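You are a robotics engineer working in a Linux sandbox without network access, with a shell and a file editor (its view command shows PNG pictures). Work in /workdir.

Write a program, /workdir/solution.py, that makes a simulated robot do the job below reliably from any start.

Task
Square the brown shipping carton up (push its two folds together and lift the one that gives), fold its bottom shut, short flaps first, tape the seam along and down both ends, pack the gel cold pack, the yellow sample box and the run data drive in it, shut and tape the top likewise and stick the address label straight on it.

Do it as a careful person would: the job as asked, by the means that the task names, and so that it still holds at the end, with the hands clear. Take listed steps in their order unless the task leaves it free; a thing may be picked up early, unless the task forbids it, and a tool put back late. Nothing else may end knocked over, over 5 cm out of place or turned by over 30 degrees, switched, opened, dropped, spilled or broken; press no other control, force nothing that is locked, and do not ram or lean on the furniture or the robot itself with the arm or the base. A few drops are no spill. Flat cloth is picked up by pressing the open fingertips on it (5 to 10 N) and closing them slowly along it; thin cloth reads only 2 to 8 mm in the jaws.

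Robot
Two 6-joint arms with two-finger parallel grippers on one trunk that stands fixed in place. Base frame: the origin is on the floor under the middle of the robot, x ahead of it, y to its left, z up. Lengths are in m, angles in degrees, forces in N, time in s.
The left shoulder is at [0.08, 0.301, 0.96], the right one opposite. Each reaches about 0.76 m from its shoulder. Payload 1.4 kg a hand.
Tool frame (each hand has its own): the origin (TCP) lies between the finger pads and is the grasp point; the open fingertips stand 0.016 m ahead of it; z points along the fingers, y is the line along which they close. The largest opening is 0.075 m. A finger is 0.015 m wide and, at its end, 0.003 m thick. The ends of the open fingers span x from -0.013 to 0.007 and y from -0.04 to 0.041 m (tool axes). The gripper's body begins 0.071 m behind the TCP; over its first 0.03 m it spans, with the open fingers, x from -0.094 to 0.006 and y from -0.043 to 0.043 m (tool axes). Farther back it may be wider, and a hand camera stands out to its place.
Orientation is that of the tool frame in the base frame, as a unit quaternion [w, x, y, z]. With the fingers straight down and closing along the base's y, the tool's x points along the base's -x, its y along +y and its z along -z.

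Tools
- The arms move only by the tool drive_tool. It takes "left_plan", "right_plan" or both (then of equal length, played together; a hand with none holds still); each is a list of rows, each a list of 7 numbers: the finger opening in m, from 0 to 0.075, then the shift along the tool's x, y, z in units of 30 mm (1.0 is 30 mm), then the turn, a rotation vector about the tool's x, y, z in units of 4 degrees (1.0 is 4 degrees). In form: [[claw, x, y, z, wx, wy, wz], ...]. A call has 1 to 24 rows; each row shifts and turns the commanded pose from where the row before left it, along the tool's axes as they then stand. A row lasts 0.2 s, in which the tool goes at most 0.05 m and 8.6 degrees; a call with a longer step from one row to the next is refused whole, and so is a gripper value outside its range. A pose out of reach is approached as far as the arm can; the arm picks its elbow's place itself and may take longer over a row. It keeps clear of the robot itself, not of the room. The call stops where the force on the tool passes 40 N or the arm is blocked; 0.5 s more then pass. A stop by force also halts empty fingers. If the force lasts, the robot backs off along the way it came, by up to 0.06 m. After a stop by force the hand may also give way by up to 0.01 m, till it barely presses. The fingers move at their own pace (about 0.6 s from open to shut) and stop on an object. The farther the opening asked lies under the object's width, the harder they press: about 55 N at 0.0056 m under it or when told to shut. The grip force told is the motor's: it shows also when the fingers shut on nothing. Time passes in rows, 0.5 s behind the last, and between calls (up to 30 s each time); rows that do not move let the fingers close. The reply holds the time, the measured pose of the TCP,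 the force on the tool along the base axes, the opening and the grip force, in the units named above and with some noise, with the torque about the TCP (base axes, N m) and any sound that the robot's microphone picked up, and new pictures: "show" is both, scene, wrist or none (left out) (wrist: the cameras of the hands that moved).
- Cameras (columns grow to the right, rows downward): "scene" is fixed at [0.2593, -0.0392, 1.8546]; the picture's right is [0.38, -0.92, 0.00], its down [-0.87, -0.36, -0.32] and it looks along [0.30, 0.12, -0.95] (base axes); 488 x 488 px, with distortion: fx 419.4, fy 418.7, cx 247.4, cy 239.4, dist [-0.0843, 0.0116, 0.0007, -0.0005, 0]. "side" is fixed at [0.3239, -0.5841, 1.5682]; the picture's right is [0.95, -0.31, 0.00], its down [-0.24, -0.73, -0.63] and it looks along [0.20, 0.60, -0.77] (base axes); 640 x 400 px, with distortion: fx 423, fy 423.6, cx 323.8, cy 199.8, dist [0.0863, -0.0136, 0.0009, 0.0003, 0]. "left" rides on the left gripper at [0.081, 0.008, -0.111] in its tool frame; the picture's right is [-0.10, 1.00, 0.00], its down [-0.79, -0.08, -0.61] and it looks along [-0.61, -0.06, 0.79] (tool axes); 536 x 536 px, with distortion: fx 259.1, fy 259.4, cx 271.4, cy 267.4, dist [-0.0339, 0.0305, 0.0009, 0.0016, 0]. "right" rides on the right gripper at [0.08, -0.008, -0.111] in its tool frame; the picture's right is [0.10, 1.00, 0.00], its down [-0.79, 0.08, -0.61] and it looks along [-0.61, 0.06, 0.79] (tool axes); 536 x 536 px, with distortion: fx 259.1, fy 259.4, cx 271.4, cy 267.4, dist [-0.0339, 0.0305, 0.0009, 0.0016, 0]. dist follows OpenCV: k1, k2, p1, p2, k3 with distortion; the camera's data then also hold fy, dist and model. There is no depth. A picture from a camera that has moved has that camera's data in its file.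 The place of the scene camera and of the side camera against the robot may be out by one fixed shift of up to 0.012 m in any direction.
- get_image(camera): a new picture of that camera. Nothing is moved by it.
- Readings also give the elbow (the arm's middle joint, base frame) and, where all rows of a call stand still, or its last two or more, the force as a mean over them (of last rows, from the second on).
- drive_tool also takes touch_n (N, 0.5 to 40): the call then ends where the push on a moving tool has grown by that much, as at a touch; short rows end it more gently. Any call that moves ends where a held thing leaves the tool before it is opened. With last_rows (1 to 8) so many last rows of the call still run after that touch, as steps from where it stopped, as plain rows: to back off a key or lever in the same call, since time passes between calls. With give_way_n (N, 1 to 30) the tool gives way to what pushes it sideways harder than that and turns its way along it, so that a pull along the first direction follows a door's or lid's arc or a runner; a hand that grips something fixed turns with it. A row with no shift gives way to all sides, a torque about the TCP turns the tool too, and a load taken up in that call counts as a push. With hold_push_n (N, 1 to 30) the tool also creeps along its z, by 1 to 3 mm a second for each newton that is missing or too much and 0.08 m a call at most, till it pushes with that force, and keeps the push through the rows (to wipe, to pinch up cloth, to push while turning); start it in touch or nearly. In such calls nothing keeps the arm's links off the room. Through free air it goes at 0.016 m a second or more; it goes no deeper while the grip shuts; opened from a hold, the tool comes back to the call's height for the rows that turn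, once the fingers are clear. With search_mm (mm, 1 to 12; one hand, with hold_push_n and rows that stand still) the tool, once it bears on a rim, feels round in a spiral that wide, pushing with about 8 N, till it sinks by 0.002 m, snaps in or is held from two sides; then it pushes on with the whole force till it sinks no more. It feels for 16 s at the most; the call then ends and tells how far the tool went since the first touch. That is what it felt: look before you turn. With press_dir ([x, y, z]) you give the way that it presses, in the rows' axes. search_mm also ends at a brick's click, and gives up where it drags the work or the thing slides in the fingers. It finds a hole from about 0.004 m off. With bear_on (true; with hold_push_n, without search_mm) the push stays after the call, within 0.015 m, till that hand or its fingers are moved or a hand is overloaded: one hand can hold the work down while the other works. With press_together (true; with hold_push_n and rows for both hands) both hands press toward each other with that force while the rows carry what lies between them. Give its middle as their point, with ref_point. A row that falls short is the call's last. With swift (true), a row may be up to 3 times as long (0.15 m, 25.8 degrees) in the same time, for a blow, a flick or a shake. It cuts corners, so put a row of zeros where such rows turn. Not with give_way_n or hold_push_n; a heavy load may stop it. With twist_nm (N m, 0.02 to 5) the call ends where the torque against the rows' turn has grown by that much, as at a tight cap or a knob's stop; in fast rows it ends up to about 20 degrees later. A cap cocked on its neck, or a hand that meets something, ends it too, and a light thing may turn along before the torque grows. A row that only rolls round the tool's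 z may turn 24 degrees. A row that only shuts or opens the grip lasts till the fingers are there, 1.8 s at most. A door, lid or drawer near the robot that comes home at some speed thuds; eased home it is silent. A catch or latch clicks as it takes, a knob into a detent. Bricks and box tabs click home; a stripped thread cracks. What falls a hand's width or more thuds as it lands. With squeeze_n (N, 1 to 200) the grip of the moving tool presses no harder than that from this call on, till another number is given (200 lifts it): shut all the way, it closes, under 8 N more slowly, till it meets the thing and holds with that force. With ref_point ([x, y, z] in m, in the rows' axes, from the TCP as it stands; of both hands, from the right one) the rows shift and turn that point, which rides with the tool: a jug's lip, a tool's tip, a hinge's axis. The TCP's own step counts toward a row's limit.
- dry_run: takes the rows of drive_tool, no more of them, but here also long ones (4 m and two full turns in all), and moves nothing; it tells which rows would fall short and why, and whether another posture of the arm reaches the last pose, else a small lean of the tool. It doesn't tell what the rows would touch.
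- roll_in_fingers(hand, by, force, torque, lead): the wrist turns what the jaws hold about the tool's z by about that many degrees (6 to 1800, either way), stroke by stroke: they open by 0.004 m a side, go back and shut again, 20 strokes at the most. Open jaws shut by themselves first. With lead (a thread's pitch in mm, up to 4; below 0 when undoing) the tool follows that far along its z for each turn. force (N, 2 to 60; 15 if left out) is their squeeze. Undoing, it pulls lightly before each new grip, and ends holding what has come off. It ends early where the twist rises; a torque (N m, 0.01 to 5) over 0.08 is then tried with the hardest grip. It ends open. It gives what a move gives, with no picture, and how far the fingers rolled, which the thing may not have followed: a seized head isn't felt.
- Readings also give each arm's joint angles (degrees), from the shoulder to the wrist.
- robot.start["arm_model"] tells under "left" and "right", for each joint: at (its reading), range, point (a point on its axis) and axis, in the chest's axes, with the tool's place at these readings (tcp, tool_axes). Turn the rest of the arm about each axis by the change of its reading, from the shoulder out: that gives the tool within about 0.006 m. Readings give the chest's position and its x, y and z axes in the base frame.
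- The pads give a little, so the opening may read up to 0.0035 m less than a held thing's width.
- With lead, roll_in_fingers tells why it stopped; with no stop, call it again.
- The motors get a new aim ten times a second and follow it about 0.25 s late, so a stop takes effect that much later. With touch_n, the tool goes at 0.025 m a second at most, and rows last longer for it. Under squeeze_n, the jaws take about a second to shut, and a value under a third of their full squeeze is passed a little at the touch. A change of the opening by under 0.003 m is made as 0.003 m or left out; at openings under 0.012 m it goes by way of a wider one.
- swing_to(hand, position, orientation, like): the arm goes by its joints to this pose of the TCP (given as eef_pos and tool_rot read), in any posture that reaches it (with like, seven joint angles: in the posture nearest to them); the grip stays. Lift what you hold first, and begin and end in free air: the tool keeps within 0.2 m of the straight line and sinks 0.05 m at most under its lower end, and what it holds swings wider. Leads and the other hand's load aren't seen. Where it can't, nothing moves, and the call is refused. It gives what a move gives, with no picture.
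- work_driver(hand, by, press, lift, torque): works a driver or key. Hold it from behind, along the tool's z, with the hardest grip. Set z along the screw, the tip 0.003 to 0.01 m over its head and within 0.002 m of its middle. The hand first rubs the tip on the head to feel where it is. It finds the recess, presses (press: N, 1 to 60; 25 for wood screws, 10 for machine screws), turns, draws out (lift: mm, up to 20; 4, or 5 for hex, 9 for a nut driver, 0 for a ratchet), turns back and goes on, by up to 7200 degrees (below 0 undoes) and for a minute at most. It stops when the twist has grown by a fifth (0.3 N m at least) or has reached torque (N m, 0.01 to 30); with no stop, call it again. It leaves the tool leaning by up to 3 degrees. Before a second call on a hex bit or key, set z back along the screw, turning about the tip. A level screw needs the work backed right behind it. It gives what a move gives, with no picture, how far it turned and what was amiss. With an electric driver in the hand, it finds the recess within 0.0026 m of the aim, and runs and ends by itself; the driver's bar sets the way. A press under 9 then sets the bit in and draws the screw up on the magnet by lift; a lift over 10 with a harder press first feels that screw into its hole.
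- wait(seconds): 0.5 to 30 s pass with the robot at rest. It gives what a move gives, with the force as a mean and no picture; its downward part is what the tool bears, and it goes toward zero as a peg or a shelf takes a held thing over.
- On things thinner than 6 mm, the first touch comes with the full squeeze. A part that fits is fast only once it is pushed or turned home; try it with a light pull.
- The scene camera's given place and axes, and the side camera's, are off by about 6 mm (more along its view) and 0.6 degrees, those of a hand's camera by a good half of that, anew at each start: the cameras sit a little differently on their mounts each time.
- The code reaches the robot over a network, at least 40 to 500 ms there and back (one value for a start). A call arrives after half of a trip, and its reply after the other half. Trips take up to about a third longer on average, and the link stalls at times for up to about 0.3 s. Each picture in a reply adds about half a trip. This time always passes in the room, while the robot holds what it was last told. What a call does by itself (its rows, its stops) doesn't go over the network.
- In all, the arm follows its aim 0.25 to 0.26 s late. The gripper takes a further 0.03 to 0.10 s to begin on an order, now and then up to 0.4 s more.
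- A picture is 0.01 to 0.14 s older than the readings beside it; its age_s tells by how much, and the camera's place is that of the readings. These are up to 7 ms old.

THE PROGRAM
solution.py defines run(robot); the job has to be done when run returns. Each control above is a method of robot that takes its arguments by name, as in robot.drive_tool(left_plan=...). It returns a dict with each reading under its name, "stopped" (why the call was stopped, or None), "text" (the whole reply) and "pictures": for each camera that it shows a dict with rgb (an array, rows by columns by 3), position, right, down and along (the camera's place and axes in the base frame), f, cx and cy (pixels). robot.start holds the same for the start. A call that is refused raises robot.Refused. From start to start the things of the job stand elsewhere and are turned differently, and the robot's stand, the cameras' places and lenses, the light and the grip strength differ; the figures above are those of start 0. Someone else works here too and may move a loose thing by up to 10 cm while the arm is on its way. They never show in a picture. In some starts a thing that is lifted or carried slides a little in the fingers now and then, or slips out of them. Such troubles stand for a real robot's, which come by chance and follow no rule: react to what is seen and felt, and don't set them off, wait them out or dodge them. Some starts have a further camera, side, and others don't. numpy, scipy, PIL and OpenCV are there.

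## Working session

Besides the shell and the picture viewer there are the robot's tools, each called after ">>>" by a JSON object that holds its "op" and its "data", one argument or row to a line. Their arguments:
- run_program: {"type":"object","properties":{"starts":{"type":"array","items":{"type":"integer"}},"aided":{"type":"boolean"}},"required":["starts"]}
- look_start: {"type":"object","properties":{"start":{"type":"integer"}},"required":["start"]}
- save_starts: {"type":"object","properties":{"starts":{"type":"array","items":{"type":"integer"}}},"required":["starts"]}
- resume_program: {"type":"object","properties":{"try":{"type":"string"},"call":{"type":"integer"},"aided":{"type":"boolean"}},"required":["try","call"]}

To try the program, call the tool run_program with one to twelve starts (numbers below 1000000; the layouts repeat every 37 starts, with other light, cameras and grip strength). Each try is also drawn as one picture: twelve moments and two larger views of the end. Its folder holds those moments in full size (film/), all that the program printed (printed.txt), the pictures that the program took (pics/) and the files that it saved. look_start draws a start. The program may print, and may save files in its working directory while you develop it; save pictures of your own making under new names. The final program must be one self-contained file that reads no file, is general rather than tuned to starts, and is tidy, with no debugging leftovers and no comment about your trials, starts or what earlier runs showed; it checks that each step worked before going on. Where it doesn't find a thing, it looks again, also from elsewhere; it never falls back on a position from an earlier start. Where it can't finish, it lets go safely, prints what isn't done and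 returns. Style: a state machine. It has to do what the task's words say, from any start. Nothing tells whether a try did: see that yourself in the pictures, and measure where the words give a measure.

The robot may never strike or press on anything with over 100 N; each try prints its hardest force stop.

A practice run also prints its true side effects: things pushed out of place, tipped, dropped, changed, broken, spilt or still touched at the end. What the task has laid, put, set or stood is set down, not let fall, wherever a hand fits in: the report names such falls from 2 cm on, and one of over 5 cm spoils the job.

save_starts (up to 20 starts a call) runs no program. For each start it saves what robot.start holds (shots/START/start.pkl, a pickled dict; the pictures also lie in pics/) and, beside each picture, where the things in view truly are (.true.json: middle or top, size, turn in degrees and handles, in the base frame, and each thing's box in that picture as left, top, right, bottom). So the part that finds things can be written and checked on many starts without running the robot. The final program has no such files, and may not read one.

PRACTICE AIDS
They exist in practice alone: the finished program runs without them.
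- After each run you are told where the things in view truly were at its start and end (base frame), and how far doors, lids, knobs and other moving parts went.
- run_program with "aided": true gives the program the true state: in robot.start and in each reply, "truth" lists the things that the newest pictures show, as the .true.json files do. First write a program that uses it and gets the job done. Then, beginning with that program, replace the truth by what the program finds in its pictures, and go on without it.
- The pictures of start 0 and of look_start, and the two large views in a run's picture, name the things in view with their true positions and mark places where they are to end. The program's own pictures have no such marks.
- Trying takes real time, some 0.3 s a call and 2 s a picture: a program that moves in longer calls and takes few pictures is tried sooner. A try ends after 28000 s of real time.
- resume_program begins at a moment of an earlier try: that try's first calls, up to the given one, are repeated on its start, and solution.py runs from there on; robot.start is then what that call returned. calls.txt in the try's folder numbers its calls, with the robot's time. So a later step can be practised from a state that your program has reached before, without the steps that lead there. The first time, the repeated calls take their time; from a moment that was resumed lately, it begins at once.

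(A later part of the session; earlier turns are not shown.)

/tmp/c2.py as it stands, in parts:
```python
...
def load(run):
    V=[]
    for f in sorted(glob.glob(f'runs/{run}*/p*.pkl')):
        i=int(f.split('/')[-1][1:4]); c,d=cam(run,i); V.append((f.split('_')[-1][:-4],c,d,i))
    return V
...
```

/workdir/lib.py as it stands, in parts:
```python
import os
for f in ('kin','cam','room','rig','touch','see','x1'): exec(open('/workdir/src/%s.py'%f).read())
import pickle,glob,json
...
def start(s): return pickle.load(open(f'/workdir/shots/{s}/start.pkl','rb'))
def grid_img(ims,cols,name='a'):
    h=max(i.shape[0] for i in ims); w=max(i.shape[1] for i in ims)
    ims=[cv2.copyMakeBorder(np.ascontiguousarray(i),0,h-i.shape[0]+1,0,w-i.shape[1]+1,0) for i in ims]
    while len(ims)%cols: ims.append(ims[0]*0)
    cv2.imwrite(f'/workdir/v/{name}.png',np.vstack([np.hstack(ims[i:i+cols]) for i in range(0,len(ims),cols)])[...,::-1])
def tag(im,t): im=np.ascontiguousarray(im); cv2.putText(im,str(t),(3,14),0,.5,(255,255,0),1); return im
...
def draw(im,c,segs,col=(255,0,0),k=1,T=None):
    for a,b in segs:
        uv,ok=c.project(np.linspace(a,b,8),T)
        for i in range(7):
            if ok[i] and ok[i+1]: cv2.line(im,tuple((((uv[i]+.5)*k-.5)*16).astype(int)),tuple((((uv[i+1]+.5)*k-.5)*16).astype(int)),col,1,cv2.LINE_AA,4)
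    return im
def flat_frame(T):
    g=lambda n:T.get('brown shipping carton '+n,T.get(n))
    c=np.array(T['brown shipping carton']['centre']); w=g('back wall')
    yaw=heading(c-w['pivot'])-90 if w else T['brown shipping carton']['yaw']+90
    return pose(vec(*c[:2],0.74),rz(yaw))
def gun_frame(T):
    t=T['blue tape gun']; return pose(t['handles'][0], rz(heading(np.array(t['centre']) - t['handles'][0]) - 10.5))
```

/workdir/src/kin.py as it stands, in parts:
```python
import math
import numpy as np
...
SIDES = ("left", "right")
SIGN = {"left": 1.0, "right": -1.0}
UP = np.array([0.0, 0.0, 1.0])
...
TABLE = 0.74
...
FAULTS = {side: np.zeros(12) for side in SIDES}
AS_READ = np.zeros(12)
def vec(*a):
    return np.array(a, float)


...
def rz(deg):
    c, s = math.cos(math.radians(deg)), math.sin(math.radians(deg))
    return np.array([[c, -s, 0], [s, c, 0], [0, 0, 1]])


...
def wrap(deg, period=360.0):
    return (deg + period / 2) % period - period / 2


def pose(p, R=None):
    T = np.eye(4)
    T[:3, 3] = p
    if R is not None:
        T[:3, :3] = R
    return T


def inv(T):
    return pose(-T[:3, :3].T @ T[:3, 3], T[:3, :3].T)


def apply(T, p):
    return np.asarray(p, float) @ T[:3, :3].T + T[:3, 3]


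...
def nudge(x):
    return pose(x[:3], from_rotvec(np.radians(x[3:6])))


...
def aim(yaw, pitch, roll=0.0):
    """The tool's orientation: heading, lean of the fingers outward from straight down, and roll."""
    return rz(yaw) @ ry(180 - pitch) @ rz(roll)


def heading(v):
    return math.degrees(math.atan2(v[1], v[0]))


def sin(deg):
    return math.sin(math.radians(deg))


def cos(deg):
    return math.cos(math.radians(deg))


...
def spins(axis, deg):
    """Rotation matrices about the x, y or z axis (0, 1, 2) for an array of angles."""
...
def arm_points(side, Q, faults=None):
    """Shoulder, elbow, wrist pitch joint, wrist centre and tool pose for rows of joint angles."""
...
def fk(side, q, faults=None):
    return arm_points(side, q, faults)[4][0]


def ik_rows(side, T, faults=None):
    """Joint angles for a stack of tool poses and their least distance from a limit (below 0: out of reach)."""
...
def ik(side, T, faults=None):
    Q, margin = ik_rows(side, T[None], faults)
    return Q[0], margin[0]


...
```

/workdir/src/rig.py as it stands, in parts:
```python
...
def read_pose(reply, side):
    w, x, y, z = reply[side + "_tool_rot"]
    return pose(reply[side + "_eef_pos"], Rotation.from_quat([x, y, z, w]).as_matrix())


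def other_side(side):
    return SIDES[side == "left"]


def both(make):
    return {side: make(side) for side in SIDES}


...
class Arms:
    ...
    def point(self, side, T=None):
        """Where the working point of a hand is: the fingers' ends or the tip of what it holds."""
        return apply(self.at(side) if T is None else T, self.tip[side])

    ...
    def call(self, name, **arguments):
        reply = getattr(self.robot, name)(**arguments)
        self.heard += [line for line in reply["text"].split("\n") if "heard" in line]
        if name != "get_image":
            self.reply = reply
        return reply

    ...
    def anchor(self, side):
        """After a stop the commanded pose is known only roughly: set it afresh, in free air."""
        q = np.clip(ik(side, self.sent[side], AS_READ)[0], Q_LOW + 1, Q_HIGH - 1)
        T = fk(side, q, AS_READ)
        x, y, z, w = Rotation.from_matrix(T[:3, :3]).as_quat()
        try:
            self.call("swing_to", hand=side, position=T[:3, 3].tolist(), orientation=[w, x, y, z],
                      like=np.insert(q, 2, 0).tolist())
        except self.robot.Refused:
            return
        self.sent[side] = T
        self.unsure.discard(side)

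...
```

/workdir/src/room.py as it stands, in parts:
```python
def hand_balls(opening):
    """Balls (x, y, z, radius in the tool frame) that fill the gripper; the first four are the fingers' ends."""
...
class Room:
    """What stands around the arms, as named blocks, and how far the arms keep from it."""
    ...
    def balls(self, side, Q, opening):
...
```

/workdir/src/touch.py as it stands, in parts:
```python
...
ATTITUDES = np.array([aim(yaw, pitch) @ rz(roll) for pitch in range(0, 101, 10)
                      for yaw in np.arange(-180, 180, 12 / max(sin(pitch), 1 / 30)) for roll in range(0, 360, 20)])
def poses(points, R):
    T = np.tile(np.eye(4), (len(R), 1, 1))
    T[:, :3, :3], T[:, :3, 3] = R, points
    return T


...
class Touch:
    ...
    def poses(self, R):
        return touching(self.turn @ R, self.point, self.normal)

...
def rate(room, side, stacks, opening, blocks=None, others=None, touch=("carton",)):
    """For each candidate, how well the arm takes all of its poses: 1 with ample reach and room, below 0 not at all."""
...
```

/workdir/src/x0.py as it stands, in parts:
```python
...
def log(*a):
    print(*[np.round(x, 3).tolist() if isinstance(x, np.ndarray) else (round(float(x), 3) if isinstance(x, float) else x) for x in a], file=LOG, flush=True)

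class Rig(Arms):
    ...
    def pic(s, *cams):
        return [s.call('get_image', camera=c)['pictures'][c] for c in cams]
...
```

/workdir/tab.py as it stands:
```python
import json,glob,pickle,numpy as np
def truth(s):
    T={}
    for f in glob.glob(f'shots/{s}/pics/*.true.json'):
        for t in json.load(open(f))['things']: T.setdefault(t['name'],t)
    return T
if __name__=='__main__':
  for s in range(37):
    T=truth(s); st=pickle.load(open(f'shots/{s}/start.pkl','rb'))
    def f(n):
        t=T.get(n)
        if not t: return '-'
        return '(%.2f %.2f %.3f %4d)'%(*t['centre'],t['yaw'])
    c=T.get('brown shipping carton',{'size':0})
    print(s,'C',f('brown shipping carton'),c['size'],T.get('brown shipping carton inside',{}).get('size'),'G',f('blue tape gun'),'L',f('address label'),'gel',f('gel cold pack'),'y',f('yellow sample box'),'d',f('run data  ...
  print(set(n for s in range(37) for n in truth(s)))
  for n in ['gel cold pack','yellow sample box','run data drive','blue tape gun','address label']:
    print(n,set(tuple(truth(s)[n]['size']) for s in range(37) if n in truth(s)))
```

View /workdir/v/a.png

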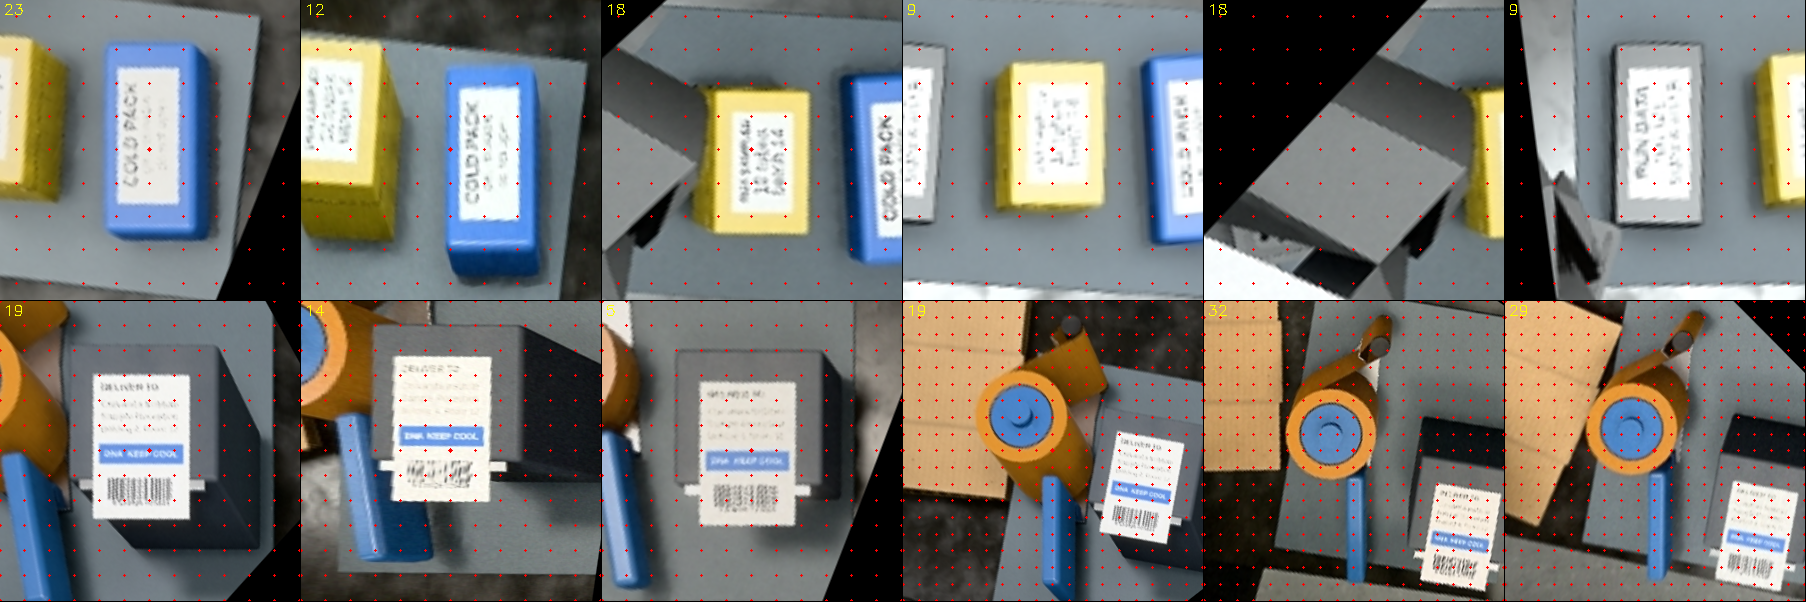

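```bash
cd /workdir && cat > src/cam.py <<'EOF'


# Each colour as ramps over hue, saturation and value: none, full from, full to, none.
ANY_HUE = (-2, -1, 361, 362)
COLOURS = {
    "card": ((19, 25, 44, 50), (0.19, 0.28, 2, 3), (0.08, 0.18, 2, 3)),
    "lit card": ((21, 27, 45, 52), (0.17, 0.26, 0.56, 0.66), (0.35, 0.62, 2, 3)),
    "orange": ((17, 24, 42, 48), (0.42, 0.6, 2, 3), (0.15, 0.3, 2, 3)),
    "yellow": ((37, 44, 64, 72), (0.18, 0.42, 2, 3), (0.15, 0.3, 2, 3)),
    "blue": ((192, 203, 228, 240), (0.22, 0.42, 2, 3), (0.1, 0.2, 2, 3)),
    "white": (ANY_HUE, (-1, 0, 0.18, 0.3), (0.45, 0.8, 2, 3)),
    "paper": (ANY_HUE, (-1, 0, 0.22, 0.32), (0.3, 0.6, 2, 3)),
    "grey": (ANY_HUE, (-1, 0, 0.24, 0.34), (0.14, 0.28, 0.74, 0.9)),
    "dark": (ANY_HUE, (-1, 0, 0.25, 0.4), (-1, 0, 0.25, 0.8)),
    "plain": (ANY_HUE, (-1, 0, 0.2, 0.3), (-1, 0, 2, 3)),
}


def likeness(rgb, colour):
    """How much each pixel looks like a named colour, from 0 to 1."""
    hue, saturation, value = cv2.split(cv2.cvtColor(rgb.astype(np.float32) / 255, cv2.COLOR_RGB2HSV))
    channels = hue, saturation * 1.1 * value / (value + 0.1), value
    return np.prod([np.interp(c, ramp, (0, 1, 1, 0)) for c, ramp in zip(channels, COLOURS[colour])], 0)


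class Camera:
    """A picture with its lens and its place in the base frame."""

    def __init__(self, pic, name=None, joints=None):
        self.name, self.joints, self.rgb = name, joints, np.asarray(pic["rgb"])
        self.h, self.w = self.rgb.shape[:2]
        u, _, vt = np.linalg.svd(np.column_stack([pic["right"], pic["down"], pic["along"]]).astype(float))
        self.T = self.given = pose(np.asarray(pic["position"], float), u @ vt)
        self.K = np.array([[pic["f"], 0, pic["cx"]], [0, pic.get("fy", pic["f"]), pic["cy"]], [0, 0, 1.0]])
        self.dist = np.asarray(pic.get("dist", np.zeros(5)), float)
        self.clear = np.ones((self.h, self.w), bool)
        self.maps = {}

    def place(self, mount, faults=None):
        """Where the camera truly is, by its seat on its mount and, on a hand, by the faults of the arm."""
        T = self.given @ nudge(mount)
        return fk(self.name, self.joints, faults) @ inv(fk(self.name, self.joints, AS_READ)) @ T if self.name in SIDES else T

    def hide(self, centres, radii):
        """Mark the pixels in which these balls stand."""
        rays = self.rays(np.stack(np.meshgrid(np.arange(1.5, self.w, 4), np.arange(1.5, self.h, 4)), -1))
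        to = centres - self.T[:3, 3]
        square = (to * to).sum(1) - radii ** 2
        covered = (rays @ to[square > 0].T > np.sqrt(square[square > 0])).any(-1)
        self.clear &= cv2.resize(covered.astype(np.uint8), (self.w, self.h)) == 0

    def like(self, colour):
        if colour not in self.maps:
            self.maps[colour] = cv2.GaussianBlur(likeness(self.rgb, colour), (0, 0), 0.8)
        return self.maps[colour]

    def index(self, uv):
        return np.clip(uv[..., 1] + 0.5, 0, self.h - 1).astype(int), np.clip(uv[..., 0] + 0.5, 0, self.w - 1).astype(int)

    def project(self, points, T=None):
        """Pixels of base-frame points, and which of them the picture shows."""
        p = apply(inv(self.T if T is None else T), points)
        z = np.maximum(p[..., 2], 1e-4)
        x, y = np.clip(p[..., 0] / z, -3, 3), np.clip(p[..., 1] / z, -3, 3)
        k1, k2, p1, p2, k3 = self.dist
        r2 = x * x + y * y
        gain = 1 + r2 * (k1 + r2 * (k2 + r2 * k3))
        u = self.K[0, 0] * (x * gain + 2 * p1 * x * y + p2 * (r2 + 2 * x * x)) + self.K[0, 2]
        v = self.K[1, 1] * (y * gain + p1 * (r2 + 2 * y * y) + 2 * p2 * x * y) + self.K[1, 2]
        widest = 1.5 * (self.w ** 2 + self.h ** 2) / (2 * self.K[0, 0]) ** 2
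        inside = (p[..., 2] > 0.01) & (r2 < widest) & (u >= 0) & (v >= 0) & (u <= self.w - 1) & (v <= self.h - 1)
        uv = np.clip(np.stack([u, v], -1), -3000, 3000)
        return uv, inside & self.clear[self.index(uv)]

    def rays(self, pixels):
        pixels = np.asarray(pixels, float)
        n = cv2.undistortPoints(pixels.reshape(-1, 1, 2), self.K, self.dist).reshape(pixels.shape)
        d = np.insert(n, 2, 1, axis=-1) @ self.T[:3, :3].T
        return d / np.linalg.norm(d, axis=-1, keepdims=True)

    def cover(self, polygons, T=None):
        """Which pixels these convex polygons fill."""
        mask = np.zeros((self.h, self.w), np.uint8)
        for corners in self.project(polygons, T)[0]:
            cv2.fillConvexPoly(mask, np.round(corners * 8).astype(np.int32), 1, shift=3)
        return mask > 0
EOF
cat > src/see.py <<'EOF'


def on_table(x):
    return pose((x[0], x[1], TABLE), rz(x[2]))


def spot(T):
    return vec(T[0, 3], T[1, 3], heading(T[:3, 0]))


def showing(views, colour, points):
    """For each point, how much of a colour the pictures show there, and how many of them show the point."""
    total = count = 0
    for view in views:
        uv, seen = view.project(points)
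        total, count = total + seen * view.like(colour)[view.index(uv)], count + seen
    return (total + 0.1) / (count + 0.3), count


def search(views, marks, centre, span, grain):
    """The spot on the table within a span round a centre where a thing's marks best meet their colours."""
    random, grain = np.random.default_rng(0), vec(grain[0], *grain)
    X = centre + span * random.uniform(-1, 1, (int(np.prod(2 * np.asarray(span) / grain + 1)) + 100, 3))
    for shrink in (0.7, 0.5, 0.3, 0.15, 0.07, 0):
        R, places = spins(2, X[:, 2]).transpose(0, 2, 1), X[:, None] * (1, 1, 0) + TABLE * UP
        shares = [showing(views, colour, points @ R + places)[0].mean(1) for colour, points in marks]
        score = np.exp(np.log(shares).mean(0))
        best = X[np.argsort(-score)[:30]]
        X = np.vstack([best, np.repeat(best, 12, 0) + random.normal(0, shrink, (360, 3)) * grain])
    return best[0], score.max()


def outline(polygons, count=8):
    """Samples along the sides of polygons: for each the point, one a little along and one a little inside."""
    sides = (np.roll(polygons, -1, 1) - polygons)[:, :, None]
    count = max(1, 4 * count // polygons.shape[1])
    p = polygons[:, :, None] + sides * ((np.arange(count) + 0.5) / count)[:, None]
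    return np.stack([p, p + 0.01 * sides, p + 0.01 * (polygons.mean(1)[:, None, None] - p)], 3).reshape(-1, 3, 3)


def find_edges(view, T, colour, polygons, reach):
    """Where a colour ends near the silhouette of polygons: which samples, their pixels, normals and weights."""
    uv, seen = view.project(outline(polygons), T)
    normal = (uv[:, 1] - uv[:, 0])[:, ::-1] * (1, -1)
    normal *= -np.sign(((uv[:, 2] - uv[:, 0]) * normal).sum(1, keepdims=True))
    normal /= np.linalg.norm(normal, axis=1, keepdims=True) + 1e-9
    which = np.flatnonzero(seen[:, 0] & ~view.cover(polygons, T)[view.index(uv[:, 0] + 2.2 * normal)])
    uv, normal, t = uv[which, 0], normal[which], np.arange(-reach - 3, reach + 4)
    if not len(which):
        return which, uv, normal, np.zeros(0)
    grid = (uv[:, None] + normal[:, None] * t[:, None]).astype(np.float32)
    strip = cv2.remap(view.rgb, grid[..., 0], grid[..., 1], cv2.INTER_LINEAR, borderMode=cv2.BORDER_REPLICATE)
    like, slope = likeness(strip, colour), np.linalg.norm(np.gradient(strip.astype(float), axis=1), axis=2)
    contrast = np.maximum((like[:, :-6] + like[:, 1:-5]) / 2 - np.minimum(like[:, 5:-1], like[:, 6:]), 0)
    score = contrast * slope[:, 3:-3] * np.exp(-0.7 * (t[3:-3] / reach) ** 2) * view.clear[view.index(grid[:, 6:])]
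    rows, best = np.arange(len(uv)), score.argmax(1)
    before, peak, after = (slope[rows, best + k] for k in (2, 3, 4))
    shift = best - reach + np.clip((after - before) / (2 * np.maximum(2 * peak - before - after, 1e-3)), -1, 1)
    weight = (contrast[rows, best] > 0.25) * np.clip(score[rows, best] / 8 - 0.2, 0, 1)
    return which, uv + normal * shift[:, None], normal, weight


def fit_edges(scene, x, spread, reaches):
    """Bend unknowns, each within about its spread, till silhouettes lie on the pictures' edges.

    scene(x) lists (view, its pose, colour, polygons). Gives the unknowns, the doubt left in each, and the share of
    the visible silhouettes that lies on an edge.
    """
    middle, spread = np.array(x, float), np.asarray(spread, float)
    x = middle.copy()

    def misses(x):
        return np.concatenate([((view.project(outline(polygons)[which, 0], T)[0] - pixels) * normal).sum(1)
                               for (view, T, _, polygons), (which, pixels, normal, _) in zip(scene(x), found)])

    for reach in reaches:
        found = [find_edges(*entry, reach) for entry in scene(x)]
        weight, miss = np.concatenate([edges[3] for edges in found]), misses(x)
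        J = np.column_stack([misses(x + d) - miss for d in np.diag(spread * 1e-3)]) * 1e3
        step, scale = np.zeros(len(x)), max(1.0, reach / 5)
        for _ in range(6):
            w = weight / (scale ** 2 + (miss + J @ step) ** 2) / 3
            step = np.linalg.solve(J.T * w @ J + np.eye(len(x)), (middle - x) / spread - J.T * w @ miss)
        x, miss = x + step * spread, miss + J @ step
    doubt = np.sqrt(np.diag(np.linalg.inv(J.T * w @ J + np.eye(len(x))))) * spread
    return x, doubt, ((weight > 0) & (np.abs(miss) < 2.5)).sum() / max(len(miss), 1)


def find(views, thing, centre, span):
    """The frame on the table of a thing that lies within a span round a spot, or None."""
    x, score = search(views, thing.marks, centre, span, thing.grain)
    x, doubt, share = fit_edges(lambda x: [(view, view.T, colour, apply(on_table(x), polygons))
                                           for view in views for colour, polygons in thing.parts],
                                x, (0.01, 0.01, 6), (8, 5, 4, 3))
    find.last = x, score, doubt, share
    return on_table(x) if score > thing.least and share > 0.3 else None
EOF
cat > src/things.py <<'EOF'


# What a thing looks like in its frame on the table: points with their colours, polygons whose silhouette is the
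# border of a colour, how finely (m, degrees) it has to be searched for, and the least score that counts as found.
Thing = namedtuple("Thing", "marks parts grain least")


def rectangle(x0, x1, y0, y1, z):
    return np.array([[(x0, y0, z), (x1, y0, z), (x1, y1, z), (x0, y1, z)]])


def plate(length, width, z):
    return rectangle(-length / 2, length / 2, -width / 2, width / 2, z)


def disc(x, y, z, radius):
    return np.array([[(x + radius * cos(a), y + radius * sin(a), z) for a in range(0, 360, 18)]])


def prism(top, foot):
    """The upright faces under a polygon."""
    a, b = top[0], np.roll(top[0], -1, 0)
    return np.stack([a, b, b * (1, 1, 0) + foot * UP, a * (1, 1, 0) + foot * UP], 1)


def solid(top, foot):
    return np.concatenate([top, prism(top, foot)])


def around(polygons, count=4):
    return outline(polygons, count)[:, 0]


def flat_carton():
    """The frame is that of the front wall, which lies underneath; the left wall and the back wall lie on top."""
    panels = np.concatenate([rectangle(-0.051, 0.051, -0.291, -0.05, 0), rectangle(-0.051, 0.051, -0.05, 0.121, 0),
                             rectangle(-0.1372, 0.1372, -0.2876, -0.0527, 0), rectangle(-0.1335, 0.1335, -0.0472, 0.1173, 0)])
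    panels[..., 2] = 0.0137 - 0.035 * np.maximum(panels[..., 1] + 0.05, 0)
    marks = [("lit card", around(rectangle(-0.12, 0.12, -0.275, 0.105, 0.012), 8)),
             ("lit card", around(rectangle(-0.06, 0.06, -0.2, 0.03, 0.012))),
             ("plain", around(rectangle(-0.16, 0.16, -0.31, 0.14, 0.005), 8))]
    return Thing(marks, [("lit card", panels)], (0.03, 12), 0.6)


def labelled_block(colour, length, width, height):
    top = BOARD + height
    marks = [(colour, around(plate(length - 0.014, width - 0.01, top))), ("white", around(plate(0.62 * length, 0.028, top), 3)),
             ("grey", around(plate(length + 0.04, width + 0.025, BOARD), 3))]
    parts = [("white", plate(0.71 * length, 0.036, top)), (colour, solid(plate(length - 0.001, width - 0.001, top), BOARD))]
    return Thing(marks, parts, (0.012, 20), 0.5)


def tape_gun():
    """The frame lies under the middle of the handle, with x toward the nose."""
    hub, roll, handle = disc(0.127, 0.026, 0.059, 0.036), disc(0.127, 0.026, 0.058, 0.054), plate(0.128, 0.022, 0.052)
    marks = [("blue", around(disc(0.127, 0.026, 0.059, 0.027))), ("orange", around(disc(0.127, 0.026, 0.058, 0.046))),
             ("blue", around(plate(0.11, 0.008, 0.052)))]
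    return Thing(marks, [("blue", hub), ("blue", solid(handle, 0.016))], (0.015, 12), 0.5)


def label_on_feeder():
    marks = [("white", around(rectangle(0.012, 0.05, -0.032, 0.032, LABEL_HEIGHT))),
             ("white", around(plate(0.107, 0.069, LABEL_HEIGHT))),
             ("blue", around(rectangle(-0.009, 0.001, -0.028, 0.028, LABEL_HEIGHT))),
             ("dark", around(rectangle(-0.015, 0.07, -0.048, 0.048, LABEL_HEIGHT))[:12])]
    return Thing(marks, [("white", plate(0.114, 0.076, LABEL_HEIGHT))], (0.01, 15), 0.45)


def leaflet():
    """The frame lies at the middle of the foot of the printed face, which leans back along x."""
    def face(inset):
        height = np.array([inset, 0.265 - inset, 0.265 - inset, inset])
        return np.column_stack([height * LEAN, vec(-1, -1, 1, 1) * (0.21 - inset), height])[None]

    marks = [("paper", around(face(0.008), 6)), ("dark", around(rectangle(-0.02, -0.008, -0.23, 0.23, 0), 6))]
    return Thing(marks, [("paper", face(0))], (0.015, 6), 0.5)


BOARD, LABEL_HEIGHT, LEAN = 0.005, 0.081, 0.5
SIZES = {"gel cold pack": vec(0.115, 0.056, 0.024), "yellow sample box": vec(0.085, 0.056, 0.04),
         "run data drive": vec(0.11, 0.054, 0.018)}
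THINGS = {name: labelled_block(colour, *SIZES[name]) for name, colour in zip(SIZES, ("blue", "yellow", "dark"))}
THINGS.update({"flat carton": flat_carton(), "tape gun": tape_gun(), "address label": label_on_feeder(), "leaflet": leaflet()})
EOF
sed -i 's/^import math$/import math\nfrom collections import namedtuple\n/' src/kin.py; sed -i "s/'see','x1'/'see','things','x1'/" lib.py
cat >> lib.py <<'EOF'
def sample(c,P,image=None):
    uv,seen=c.project(P); uv=uv.astype(np.float32); return cv2.remap(c.rgb if image is None else image,uv[...,0],uv[...,1],cv2.INTER_LINEAR),seen
def start_views(s,names=('scene','side'),room=Room()):
    st=start(s); V=[]
    for n in names:
        c=Camera(st['pictures'][n],n)
        for k in SIDES:
            b=room.balls(k,ik(k,read_pose(st,k),AS_READ)[0],.075); c.hide(b[0][0],b[1]+.004)
        V.append(c)
    return V
def polys(im,c,P,col=(255,0,0),k=1,T=None): return draw(im,c,[(p[i-1],p[i]) for p in P for i in range(len(p))],col,k,T)
def true_spot(T,n):
    if n=='flat carton': return spot(flat_frame(T)) if 'brown shipping carton' in T else None
    if n=='tape gun': return spot(gun_frame(T)) if 'blue tape gun' in T else None
    if n in T: return vec(*T[n]['centre'][:2],T[n]['yaw']+90*(n=='address label'))
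EOF
cat > /tmp/f1.py <<'EOF'
exec(open('/workdir/lib.py').read())
import time
from multiprocessing import Pool
AREA={'flat carton':((.45,.08,0),(.2,.25,60)),'tape gun':((.4,-.3,10),(.25,.25,40)),'address label':((.42,-.43,0),(.25,.25,30)),'leaflet':((.7,.1,0),(.2,.3,35))}
def job(s):
    cv2.setNumThreads(1); V=start_views(s); T=truth(s); o={}
    t=true_spot(T,'flat carton')
    for n in ['flat carton']+[n for n in THINGS if n!='flat carton']:
        t0=time.time(); F=find(V,THINGS[n],*map(np.array,AREA.get(n,((.45,.5,0),(.3,.3,90))))); o[n]=(*find.last,true_spot(T,n),time.time()-t0)
        if n=='flat carton':
            P=apply(on_table(find.last[0] if t is None else t),THINGS[n].parts[0][1])
            for c in V: c.T=c.T@nudge(fit_edges(lambda x:[(c,c.T@nudge(x),'lit card',P)],np.zeros(6),[.008]*3+[.4]*3,(12,8,5,3))[0])
    return o
if __name__=='__main__':
  R=Pool(2).map(job,range(37)); pickle.dump(R,open('/tmp/found.pkl','wb'))
  for n in THINGS:
    E=np.array([(s,*((r[n][0]-r[n][4])[:2]*1000),wrap(r[n][0][2]-r[n][4][2],180)) for s,r in enumerate(R) if r[n][4] is not None]).reshape(-1,4); bad=(np.abs(E[:,1:])>(8,8,5)).any(1)
    print(n,'t %.1f'%np.mean([r[n][5] for r in R]),'score',np.percentile([r[n][1] for r in R],[0,10,50]).round(2),'share',np.percentile([r[n][3] for r in R],[0,10,50]).round(2),len(E),*((E[~bad,1:].mean(0).round(1),E[~bad,1:].std(0).round(1)) if len(E) else ()),[(*e.round().astype(int).tolist(),round(float(R[int(e[0])][n][1]),2),round(float(R[int(e[0])][n][3]),2)) for e in E[bad]][:8])
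EOF
export OMP_NUM_THREADS=1; time python /tmp/f1.py
```

```text
gel cold pack t 0.2 score [0.5  0.61 0.75] share [0.46 0.68 0.89] 37 [ 0.1 -1.5 -0.1] [2.  2.  1.8] [(10, -7, 18, -34, 0.5, 0.46), (20, -10, 2, -6, 0.53, 0.7), (29, 1, -9, -2, 0.75, 0.82)]
yellow sample box t 0.2 score [0.54 0.56 0.68] share [0.57 0.68 0.88] 37 [ 0.3 -1.6 -0.4] [1.6 2.  1.1] [(20, -9, 3, -1, 0.55, 0.65)]
run data drive t 0.2 score [0.58 0.63 0.73] share [0.15 0.39 0.61] 37 [ 0.4 -0.8 -0. ] [1.7 2.1 1.4] [(2, 58, 200, -43, 0.58, 0.15), (8, -121, 60, -10, 0.59, 0.16), (11, -80, -63, 81, 0.61, 0.4), (19, -15, 2, -2, 0.65, 0.37), (20, -5, -99, -84, 0.64, 0.38)]
flat carton t 0.1 score [0.66 0.74 0.84] share [0.48 0.57 0.83] 35 [ 1.3  2.3 -0.1] [4.4 2.6 0.3] [(3, -1, -8, 1, 0.88, 0.97), (8, -4, 18, -1, 0.78, 0.53), (10, 6, -10, 0, 0.9, 0.84), (11, 14, -11, 0, 0.75, 0.6), (12, -24, 8, 0, 0.87, 0.56), (14, 1, 8, 0, 0.78, 0.65), (15, 9, 0, 0, 0.76, 0.84), (18, 4, -9, -1, 0.88, 0.97)]
tape gun t 0.1 score [0.4  0.47 0.64] share [0.14 0.57 0.76] 32 [4.9 0.8 1.1] [1.8 3.1 0.9] [(2, 10, 6, 1, 0.66, 0.72), (7, -91, -13, 20, 0.52, 0.14), (13, 8, 1, 2, 0.5, 0.75), (17, 3, 19, -7, 0.41, 0.68), (21, 3, 20, -9, 0.65, 0.81), (22, 17, 0, -1, 0.78, 0.77), (26, 9, 8, 0, 0.64, 0.88), (27, 4, 56, -24, 0.59, 0.55)]
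address label t 0.1 score [0.44 0.48 0.61] share [0.42 0.63 0.96] 37 [ 0.   0.7 -0.2] [1.8 2.4 0.6] [(17, -118, 229, -38, 0.52, 0.43), (21, -169, -33, 23, 0.48, 0.42), (22, 9, 0, 1, 0.56, 0.7), (23, -157, 274, 12, 0.49, 0.67), (24, -175, 161, 41, 0.44, 0.43), (27, 7, -2, 37, 0.47, 0.57)]
leaflet t 0.1 score [0.62 0.67 0.8 ] share [0.1  0.27 0.64] 0 []
real	0m20.088s
user	0m30.785s
sys	0m5.557s
```

```bash
cd /workdir && cat > src/eyes.py <<'EOF'


def base_per_zero(side):
    """The arms read true with their fingers straight down, so errors of the joints' zeros come with one of the base."""
    places = [(vec(0.06, 0.3 * SIGN[side], z) + rz(a) @ vec(r, 0, 0), aim(a, 0))
              for a in (-40, 0, 40) for r in (0.25, 0.35, 0.45) for z in (0.78, 0.92)]
    Q = ik_rows(side, np.array([pose(p, R) for p, R in places]), AS_READ)[0]
    tips = np.array([arm_points(side, Q, 1e-4 * row)[4][:, :3, 3].ravel() for row in np.eye(13, 12)])
    J = (tips[:12] - tips[12]).T
    return -np.linalg.lstsq(J[:, :6], J[:, 6:], rcond=None)[0]


class Eyes:
    """Takes pictures, each with the true place of its camera and with the arms masked out."""

    def __init__(self, arms):
        self.arms, start = arms, arms.robot.start
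        self.fixed = [name for name in start["pictures"] if name not in SIDES]
        self.mount = {name: np.zeros(6) for name in [*self.fixed, *SIDES]}

    def look(self, *names):
        arms, views = self.arms, []
        for name in names:
            joints = arms.joints(name) if name in SIDES else None
            view = Camera(arms.call("get_image", camera=name)["pictures"][name], name, joints)
            view.T = view.place(self.mount[name])
            for side in SIDES:
                centres, radii = arms.balls(side)
                view.hide(centres[0], radii + (0.001 if side == name else 0.006))
            views.append(view)
        return views

    def overview(self, *hands):
        return self.look(*self.fixed, *hands)

    def viewpoints(self, side, point, distances):
        """Tool poses from which a hand's camera looks down on a point, and the ways in which it looks."""
        ways = ATTITUDES @ vec(-sin(19), 0, cos(19))
        R, ways = ATTITUDES[ways[:, 2] < -0.3], ways[ways[:, 2] < -0.3]
        T = poses(point - ways * np.resize(distances, len(R))[:, None] - R @ hand_balls(0)[-2, :3], R)
        good = rate(self.arms.room, side, [T], 0.075, others=[self.arms.balls(other_side(side))], touch=()) > 0.7
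        return T[good], ways[good]

    def calibrate(self, views, carton):
        """Learn the faults of the arms and the seats of all cameras from pictures of the flat carton."""
        names, (colour, panels), coupling = list(self.mount), THINGS["flat carton"].parts[0], both(base_per_zero)
        spread = [0.015, 0.015, 1.5] + [0.002, 0.002, 0.002, 0.3, 0.3, 0.2, 0.5, 0.8, 0.6, 2.5, 1.5, 1.5] * 2
        for name in names:
            spread += [0.003, 0.003, 0.006, 0.35, 0.35, 0.35] if name in SIDES else [0.008, 0.008, 0.012, 0.5, 0.5, 0.5]

        def unpack(x):
            faults = {side: v + np.r_[coupling[side] @ v[6:], np.zeros(6)] for side, v in zip(SIDES, x[3:27].reshape(2, 12))}
            return faults, dict(zip(names, x[27:].reshape(-1, 6)))

        def scene(x):
            (faults, mount), polygons = unpack(x), apply(on_table(x), panels)
            return [(view, view.place(mount[view.name], faults.get(view.name)), colour, polygons) for view in views]

        x, _, share = fit_edges(scene, np.r_[spot(carton), np.zeros(len(spread) - 3)], spread, (45, 30, 16, 8, 4, 4))
        if share > 0.7:
            faults, self.mount = unpack(x)
            FAULTS.update(faults)
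            for view in views:
                view.T = view.place(self.mount[view.name])
        self.last = x, share
        return share > 0.7
EOF
sed -i "s/'things','x1'/'things','eyes','x1'/" lib.py
cat >> lib.py <<'EOF'
def run_views(run,ids=None,room=Room()):
    V=[]
    for f in sorted(glob.glob(f'/workdir/runs/{run}/p[0-9]*.pkl') or glob.glob(f'/workdir/runs/{run}_*/p[0-9]*.pkl')):
        i=int(f.split('/')[-1][1:4]); n=f.split('_')[-1][:-4]
        if ids is not None and i not in ids: continue
        d=pickle.load(open(f,'rb')); d['rgb']=cv2.imread(f[:-3]+'png')[...,::-1].copy(); q=both(lambda k:ik(k,read_pose(d['r'],k),AS_READ)[0])
        c=Camera(d,n,q.get(n)); c.i=i; c.d=d
        if 'faults' in d: FAULTS.update(d['faults']); c.T=c.place(d['mount'][n]); room.load=d['load']
        for k in SIDES: b=room.balls(k,q[k],d['r'][k+'_grip_width']); c.hide(b[0][0],b[1]+(.001 if k==n else .006))
        V.append(c)
    return V
def bare_eyes(names=('scene','side')):
    e=Eyes.__new__(Eyes); e.fixed=list(names); e.mount={n:np.zeros(6) for n in (*names,*SIDES)}; FAULTS.update(both(lambda k:np.zeros(12))); return e
EOF
cat > /tmp/f2.py <<'EOF'
exec(open('/workdir/lib.py').read())
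import time
rnd=np.random.default_rng(0); keep={}
for run in ('048_start3','048_start9','048_start28'):
    e=bare_eyes(); V=run_views(run); F=flat_frame(V[-1].d['T']); t=time.time(); F0=find(V[2:4],THINGS['flat carton'],vec(.45,.08,0),vec(.2,.25,60))
    e.calibrate(V,F0); full=dict(FAULTS); print(run,round(time.time()-t),e.last[1],e.last[0][:3]-spot(F)); keep[run]=[(v.i,v.T) for v in V]
    for k in SIDES: print('  ',FAULTS[k],e.mount[k])
    for n in (5,8):
        e=bare_eyes(); S=V[2:4]
        for k in SIDES:
            W=[v for v in V if v.name==k]; Q=np.array([v.joints for v in W])*vec(1.5,1.5,1,1,1,.6); ch=[3]
            while len(ch)<n: ch.append(int(np.argmax(np.linalg.norm(Q[:,None]-Q[ch],axis=2).min(1))))
            S=S+[W[i] for i in ch]
        t=time.time(); e.calibrate(S,F0); o=[]
        for k in SIDES:
            T=poses(rnd.uniform((.3,-.1,.76),(.55,.5,.95),(len(ATTITUDES),3))*(1,SIGN[k],1),ATTITUDES); Q,m=ik_rows(k,T); Q=Q[m>5]
            d=(arm_points(k,Q)[4]-arm_points(k,Q,full[k])[4])[:,:3,3]*1000; o+=[d.mean(0).round(1),d.std(0).round(1)]
        print('  ',n,round(time.time()-t,1),round(e.last[1],2),*o)
pickle.dump(keep,open('/tmp/keep.pkl','wb'))
EOF
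export OMP_NUM_THREADS=1; python /tmp/f2.py
```

```text
048_start3 4 0.9418837675350702 [ 0.    -0.001  0.177]
   [ 0.012  0.    -0.002 -0.049 -0.759 -0.142 -0.001  0.436  0.646  2.633  0.545  0.678] [ 0.001 -0.003 -0.004 -0.536  0.016 -0.102]
   [-0.009 -0.001  0.002 -0.267 -0.697  0.024  0.005  0.837 -0.055 -2.215  0.361  1.679] [-0.001  0.003  0.009 -0.151  0.25   0.347]
   5 0.9 0.95 [0.5 0.5 0.2] [0.2 0.2 0.2] [-0.7 -0.5  0.6] [0.4 0.4 0.5]
   8 1.4 0.94 [ 1.1 -0.   0.2] [0.4 0.4 0.5] [-1.3  0.1  0.9] [0.5 0.7 0.6]
048_start9 3 0.9593698175787728 [ 0.003  0.001 -0.172]
   [-0.     0.002  0.001  0.412 -0.517  0.428  0.004  0.399  0.074 -0.446 -1.335 -0.528] [-0.     0.002 -0.    -0.204 -0.021  0.034]
   [-0.012 -0.002  0.004 -0.086 -0.122 -0.49   0.     0.265 -0.145 -3.154 -0.935  1.477] [-0.002 -0.005  0.004  0.286  0.102  0.285]
   5 0.9 0.97 [-0.6 -0.6  0.2] [0.3 0.2 0.4] [ 0.8  0.2 -1.1] [0.3 0.4 0.4]
   8 1.3 0.96 [-0.1 -0.6 -0.5] [0.3 0.3 0.6] [ 0.4  0.2 -0.2] [0.2 0.2 0.4]
048_start28 3 0.9215452011150936 [ 0.001  0.    -0.106]
   [-0.004  0.     0.003  0.128 -1.503  0.048  0.005  1.576  0.297 -1.473  0.493  1.826] [-0.001 -0.004 -0.007  0.01   0.11   0.028]
   [-0.01  -0.     0.003 -0.38  -1.418  0.341  0.01   0.898  0.585 -3.474  0.838 -0.299] [ 0.001 -0.    -0.004 -0.047  0.254  0.142]
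   5 0.8 0.96 [1.1 0.  0.5] [0.6 0.9 0.8] [ 1.1 -0.  -0.4] [0.5 0.9 0.6]
   8 1.3 0.95 [ 0.8 -0.4 -0.5] [0.6 0.7 0.7] [ 0.5  0.5 -0.5] [0.3 0.4 0.4]
```

```bash
cd /workdir
cat > /tmp/f3.py <<'EOF'
exec(open('/workdir/lib.py').read())
print({(round(start(s)['chest position'][2],3), truth(s)['gel cold pack']['foot_top_z'][0]) for s in range(37)})
keep=pickle.load(open('/tmp/keep.pkl','rb')); ims=[]
for run in keep:
    V=run_views(run); T=V[-1].d['T']
    for v,(i,P) in zip(V,keep[run]): v.T=P
    t=T['carton leaflet']; L=pose(vec(*t['centre'][:2],.74),rz(t['yaw']+90))@pose((-.0965,0,0))
    face=lambda x:apply(on_table(x),np.array([[(0,-x[4],0),(x[3],-x[4],x[5]),(x[3],x[4],x[5]),(0,x[4],0)]]))
    x,d,s=fit_edges(lambda x:[(v,v.T,'paper',face(x)) for v in V],[*spot(L),.11,.21,.265],[.01,.01,2,.03,.005,.01],(30,20,10,5,4)); print('leaflet',x,x[:3]-spot(L),s); LP=face(x)
    G=spot(gun_frame(T))
    def gun(x): F=on_table(G); return [('blue',apply(F,disc(*x[:4]))),('blue',apply(F@pose((x[4],x[5],0),rz(x[6])),solid(plate(x[7],x[8],x[9]),x[10])))]
    for m in (0,1):
        x,d,s=fit_edges(lambda x:[(v,v.T,*gun(x)[m]) for v in V],[.127,.026,.059,.036,0,0,0,.128,.022,.052,.016],[.005]*6+[2]+[.005]*4,(8,5,4,3)); print('gun',(x*1000).round(1),s)
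    ro=lambda x:apply(on_table(G),prism(disc(*x[:4]),x[4]))
    for n in SIZES:
        for m in (0,1):
            t0=true_spot(T,n); col=THINGS[n].parts[m][0]; l,w,h=SIZES[n]
            x,d,s=fit_edges(lambda x:[(v,v.T,col,apply(on_table(x),solid(plate(*x[3:]),BOARD) if m else plate(*x[3:]))) for v in V],[*t0,*((l,w) if m else (.71*l,.036)),h+BOARD],[.005,.005,3,.005,.005,.002],(6,4,3)); print(n[:6],col,((x-np.r_[t0,0,0,0])*(1000,1000,1,1000,1000,1000)).round(1),round(s,2))
    v=max(V[4:],key=lambda v:v.project(around(LP))[1].mean()); ims.append(polys(v.rgb.copy(),v,LP))
grid_img(ims,3)
EOF
export OMP_NUM_THREADS=1; python /tmp/f3.py
```

```text
{(0.96, 0.745)}
leaflet [0.688 0.215 5.829 0.143 0.21  0.271] [ 0.003 -0.001 -0.171] 0.67375
gun [130.5  27.3  59.4  37.3   0.    0.    0.  128.   22.   52.   16. ] 0.8872727272727273
gun [ 127.    26.    59.    36.     5.7   -1.4 -405.4  128.4   14.8   50.4   18. ] 0.7412935323383084
gel co white [ 2.6 -4.2  0.3 81.3 38.8 31.1] 0.79
gel co blue [  0.6  -3.1   1.  108.5  52.4  30.7] 0.64
yellow white [ 1.1 -3.2 -0.7 60.9 37.9 46.8] 0.8
yellow yellow [ 0.4 -2.5  0.4 83.5 54.5 46. ] 0.81
run da white [ 0.5 -2.5 -0.5 78.8 38.  24.3] 0.92
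run da dark [  0.4  -1.2  -0.1 105.3  53.3  23.1] 0.6
leaflet [  0.698  -0.024 -18.813   0.132   0.211   0.245] [ 0.006 -0.002  0.187] 0.7262443438914027
gun [132.1  27.2  59.1  37.6   0.    0.    0.  128.   22.   52.   16. ] 0.8994307400379506
gun [127.   26.   59.   36.    7.    0.3 831.  127.9  18.2  50.2  18.8] 0.7396477867682056
gel co white [ 2.9 -0.1 -0.5 81.1 37.5 30.3] 0.89
gel co blue [  3.1  -0.3  -0.5 108.8  52.7  29.1] 0.79
yellow white [ 3.7 -0.1 -0.1 60.1 38.1 46.3] 0.76
yellow yellow [ 4.1  0.2 -0.4 82.8 53.8 46. ] 0.87
run da white [ 3.5 -1.1  0.7 77.7 37.9 24.4] 0.69
run da dark [  3.3  -0.3   1.7 107.7  50.   23.8] 0.36
leaflet [  0.676   0.113 -11.949   0.145   0.214   0.264] [0.006 0.001 0.051] 0.6459143968871596
gun [131.3  26.7  59.7  37.5   0.    0.    0.  128.   22.   52.   16. ] 0.9121863799283154
gun [127.   26.   59.   36.    6.5  -0.1 717.3 128.1  20.5  50.3  20. ] 0.728955223880597
gel co white [-0.5 -1.  -0.3 80.7 37.  31. ] 0.83
gel co blue [ -0.4  -0.1   0.  108.3  52.9  30.1] 0.82
yellow white [-1.3 -1.  -0.  61.  37.  47.8] 0.72
yellow yellow [-0.3 -0.2 -0.1 80.5 55.  46.9] 0.79
run da white [ 1.   1.8  0.5 78.3 37.8 23.6] 0.9
run da dark [  0.5   1.6   0.1 107.7  53.6  23.2] 0.51
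```

```bash
cd /workdir && python - <<'EOF'
s=open('src/things.py').read()
s=s.replace("hub, roll, handle = disc(0.127, 0.026, 0.059, 0.036), disc(0.127, 0.026, 0.058, 0.054), plate(0.128, 0.022, 0.052)","hub, handle = disc(0.13, 0.027, 0.0595, 0.0375), rectangle(-0.059, 0.069, -0.01, 0.01, 0.0505)")
s=s.replace("0.127, 0.026","0.13, 0.027").replace("around(plate(0.11, 0.008, 0.052))","around(rectangle(-0.05, 0.06, -0.004, 0.004, 0.05))").replace("solid(handle, 0.016)","solid(handle, 0.019)")
s=s.replace("0.005, 0.081, 0.5","0.005, 0.081, 0.54").replace("plate(0.71 * length, 0.036, top)","plate(0.71 * length, 0.0375, top + 0.001)").replace("plate(length - 0.001, width - 0.001, top)","plate(length - 0.004, width - 0.002, top)")
open('src/things.py','w').write(s)
EOF
export OMP_NUM_THREADS=1; python /tmp/f1.py | cut -c1-130; cat > /tmp/f4.py <<'EOF'
exec(open('/workdir/lib.py').read())
R=pickle.load(open('/tmp/found.pkl','rb')); LAY=[{n:(r[n][0] if r[n][4] is None else r[n][4]) for n in THINGS} for r in R]; ims=[]
X,Y=np.meshgrid(np.arange(.9,0.1,-.006),np.arange(.8,-.8,-.006),indexing='ij'); P=np.stack([X,Y,X*0+.742],-1)
for s,L in enumerate(LAY):
    if R[s]['tape gun'][4] is None: L['tape gun']=spot(on_table(L['address label'])@pose((-.045,.121,0),rz(10.5)))
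    V=start_views(s); A=[sample(v,P) for v in V]; im=np.min([np.where(ok[...,None],a,255) for a,ok in A],0).astype(np.uint8)
    for n,p in (('leaflet',rectangle(0,.19,-.21,.21,0)),('address label',rectangle(-.09,.2,-.095,.245,0)),('flat carton',rectangle(-.137,.137,-.29,.12,0))):
        q=apply(on_table(L[n]),p[0]); cv2.polylines(im,[np.c_[(.8-q[:,1])/.006,(.9-q[:,0])/.006].round().astype(np.int32)],True,(255,0,0))
    ims.append(tag(im,s))
pickle.dump(LAY,open('/workdir/layouts.pkl','wb')); grid_img(ims,7)
EOF
python /tmp/f4.py
```

```text
gel cold pack t 0.2 score [0.5  0.61 0.75] share [0.49 0.64 0.91] 37 [ 0.2 -1.6  0. ] [1.9 1.9 1.3] [(10, -6, 16, -33, 0.5, 0.49),
yellow sample box t 0.2 score [0.54 0.56 0.68] share [0.58 0.69 0.89] 37 [ 0.3 -1.6 -0.2] [1.6 1.8 1.3] [(20, -8, 1, 1, 0.55, 0.64
run data drive t 0.2 score [0.58 0.63 0.73] share [0.15 0.41 0.62] 37 [ 0.3 -0.9 -0.1] [1.8 1.9 1.3] [(2, 60, 199, -44, 0.58, 0.15
flat carton t 0.1 score [0.66 0.74 0.84] share [0.48 0.57 0.83] 35 [ 1.3  2.3 -0.1] [4.4 2.6 0.3] [(3, -1, -8, 1, 0.88, 0.97), (8,
tape gun t 0.1 score [0.4  0.47 0.65] share [0.35 0.56 0.83] 32 [1.  1.  0.3] [1.9 2.4 0.6] [(7, -59, -24, 35, 0.52, 0.35), (17, -
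address label t 0.1 score [0.44 0.48 0.61] share [0.42 0.63 0.96] 37 [ 0.   0.7 -0.2] [1.8 2.4 0.6] [(17, -118, 229, -38, 0.52, 0.
leaflet t 0.1 score [0.64 0.7  0.81] share [0.16 0.42 0.67] 0 []
```

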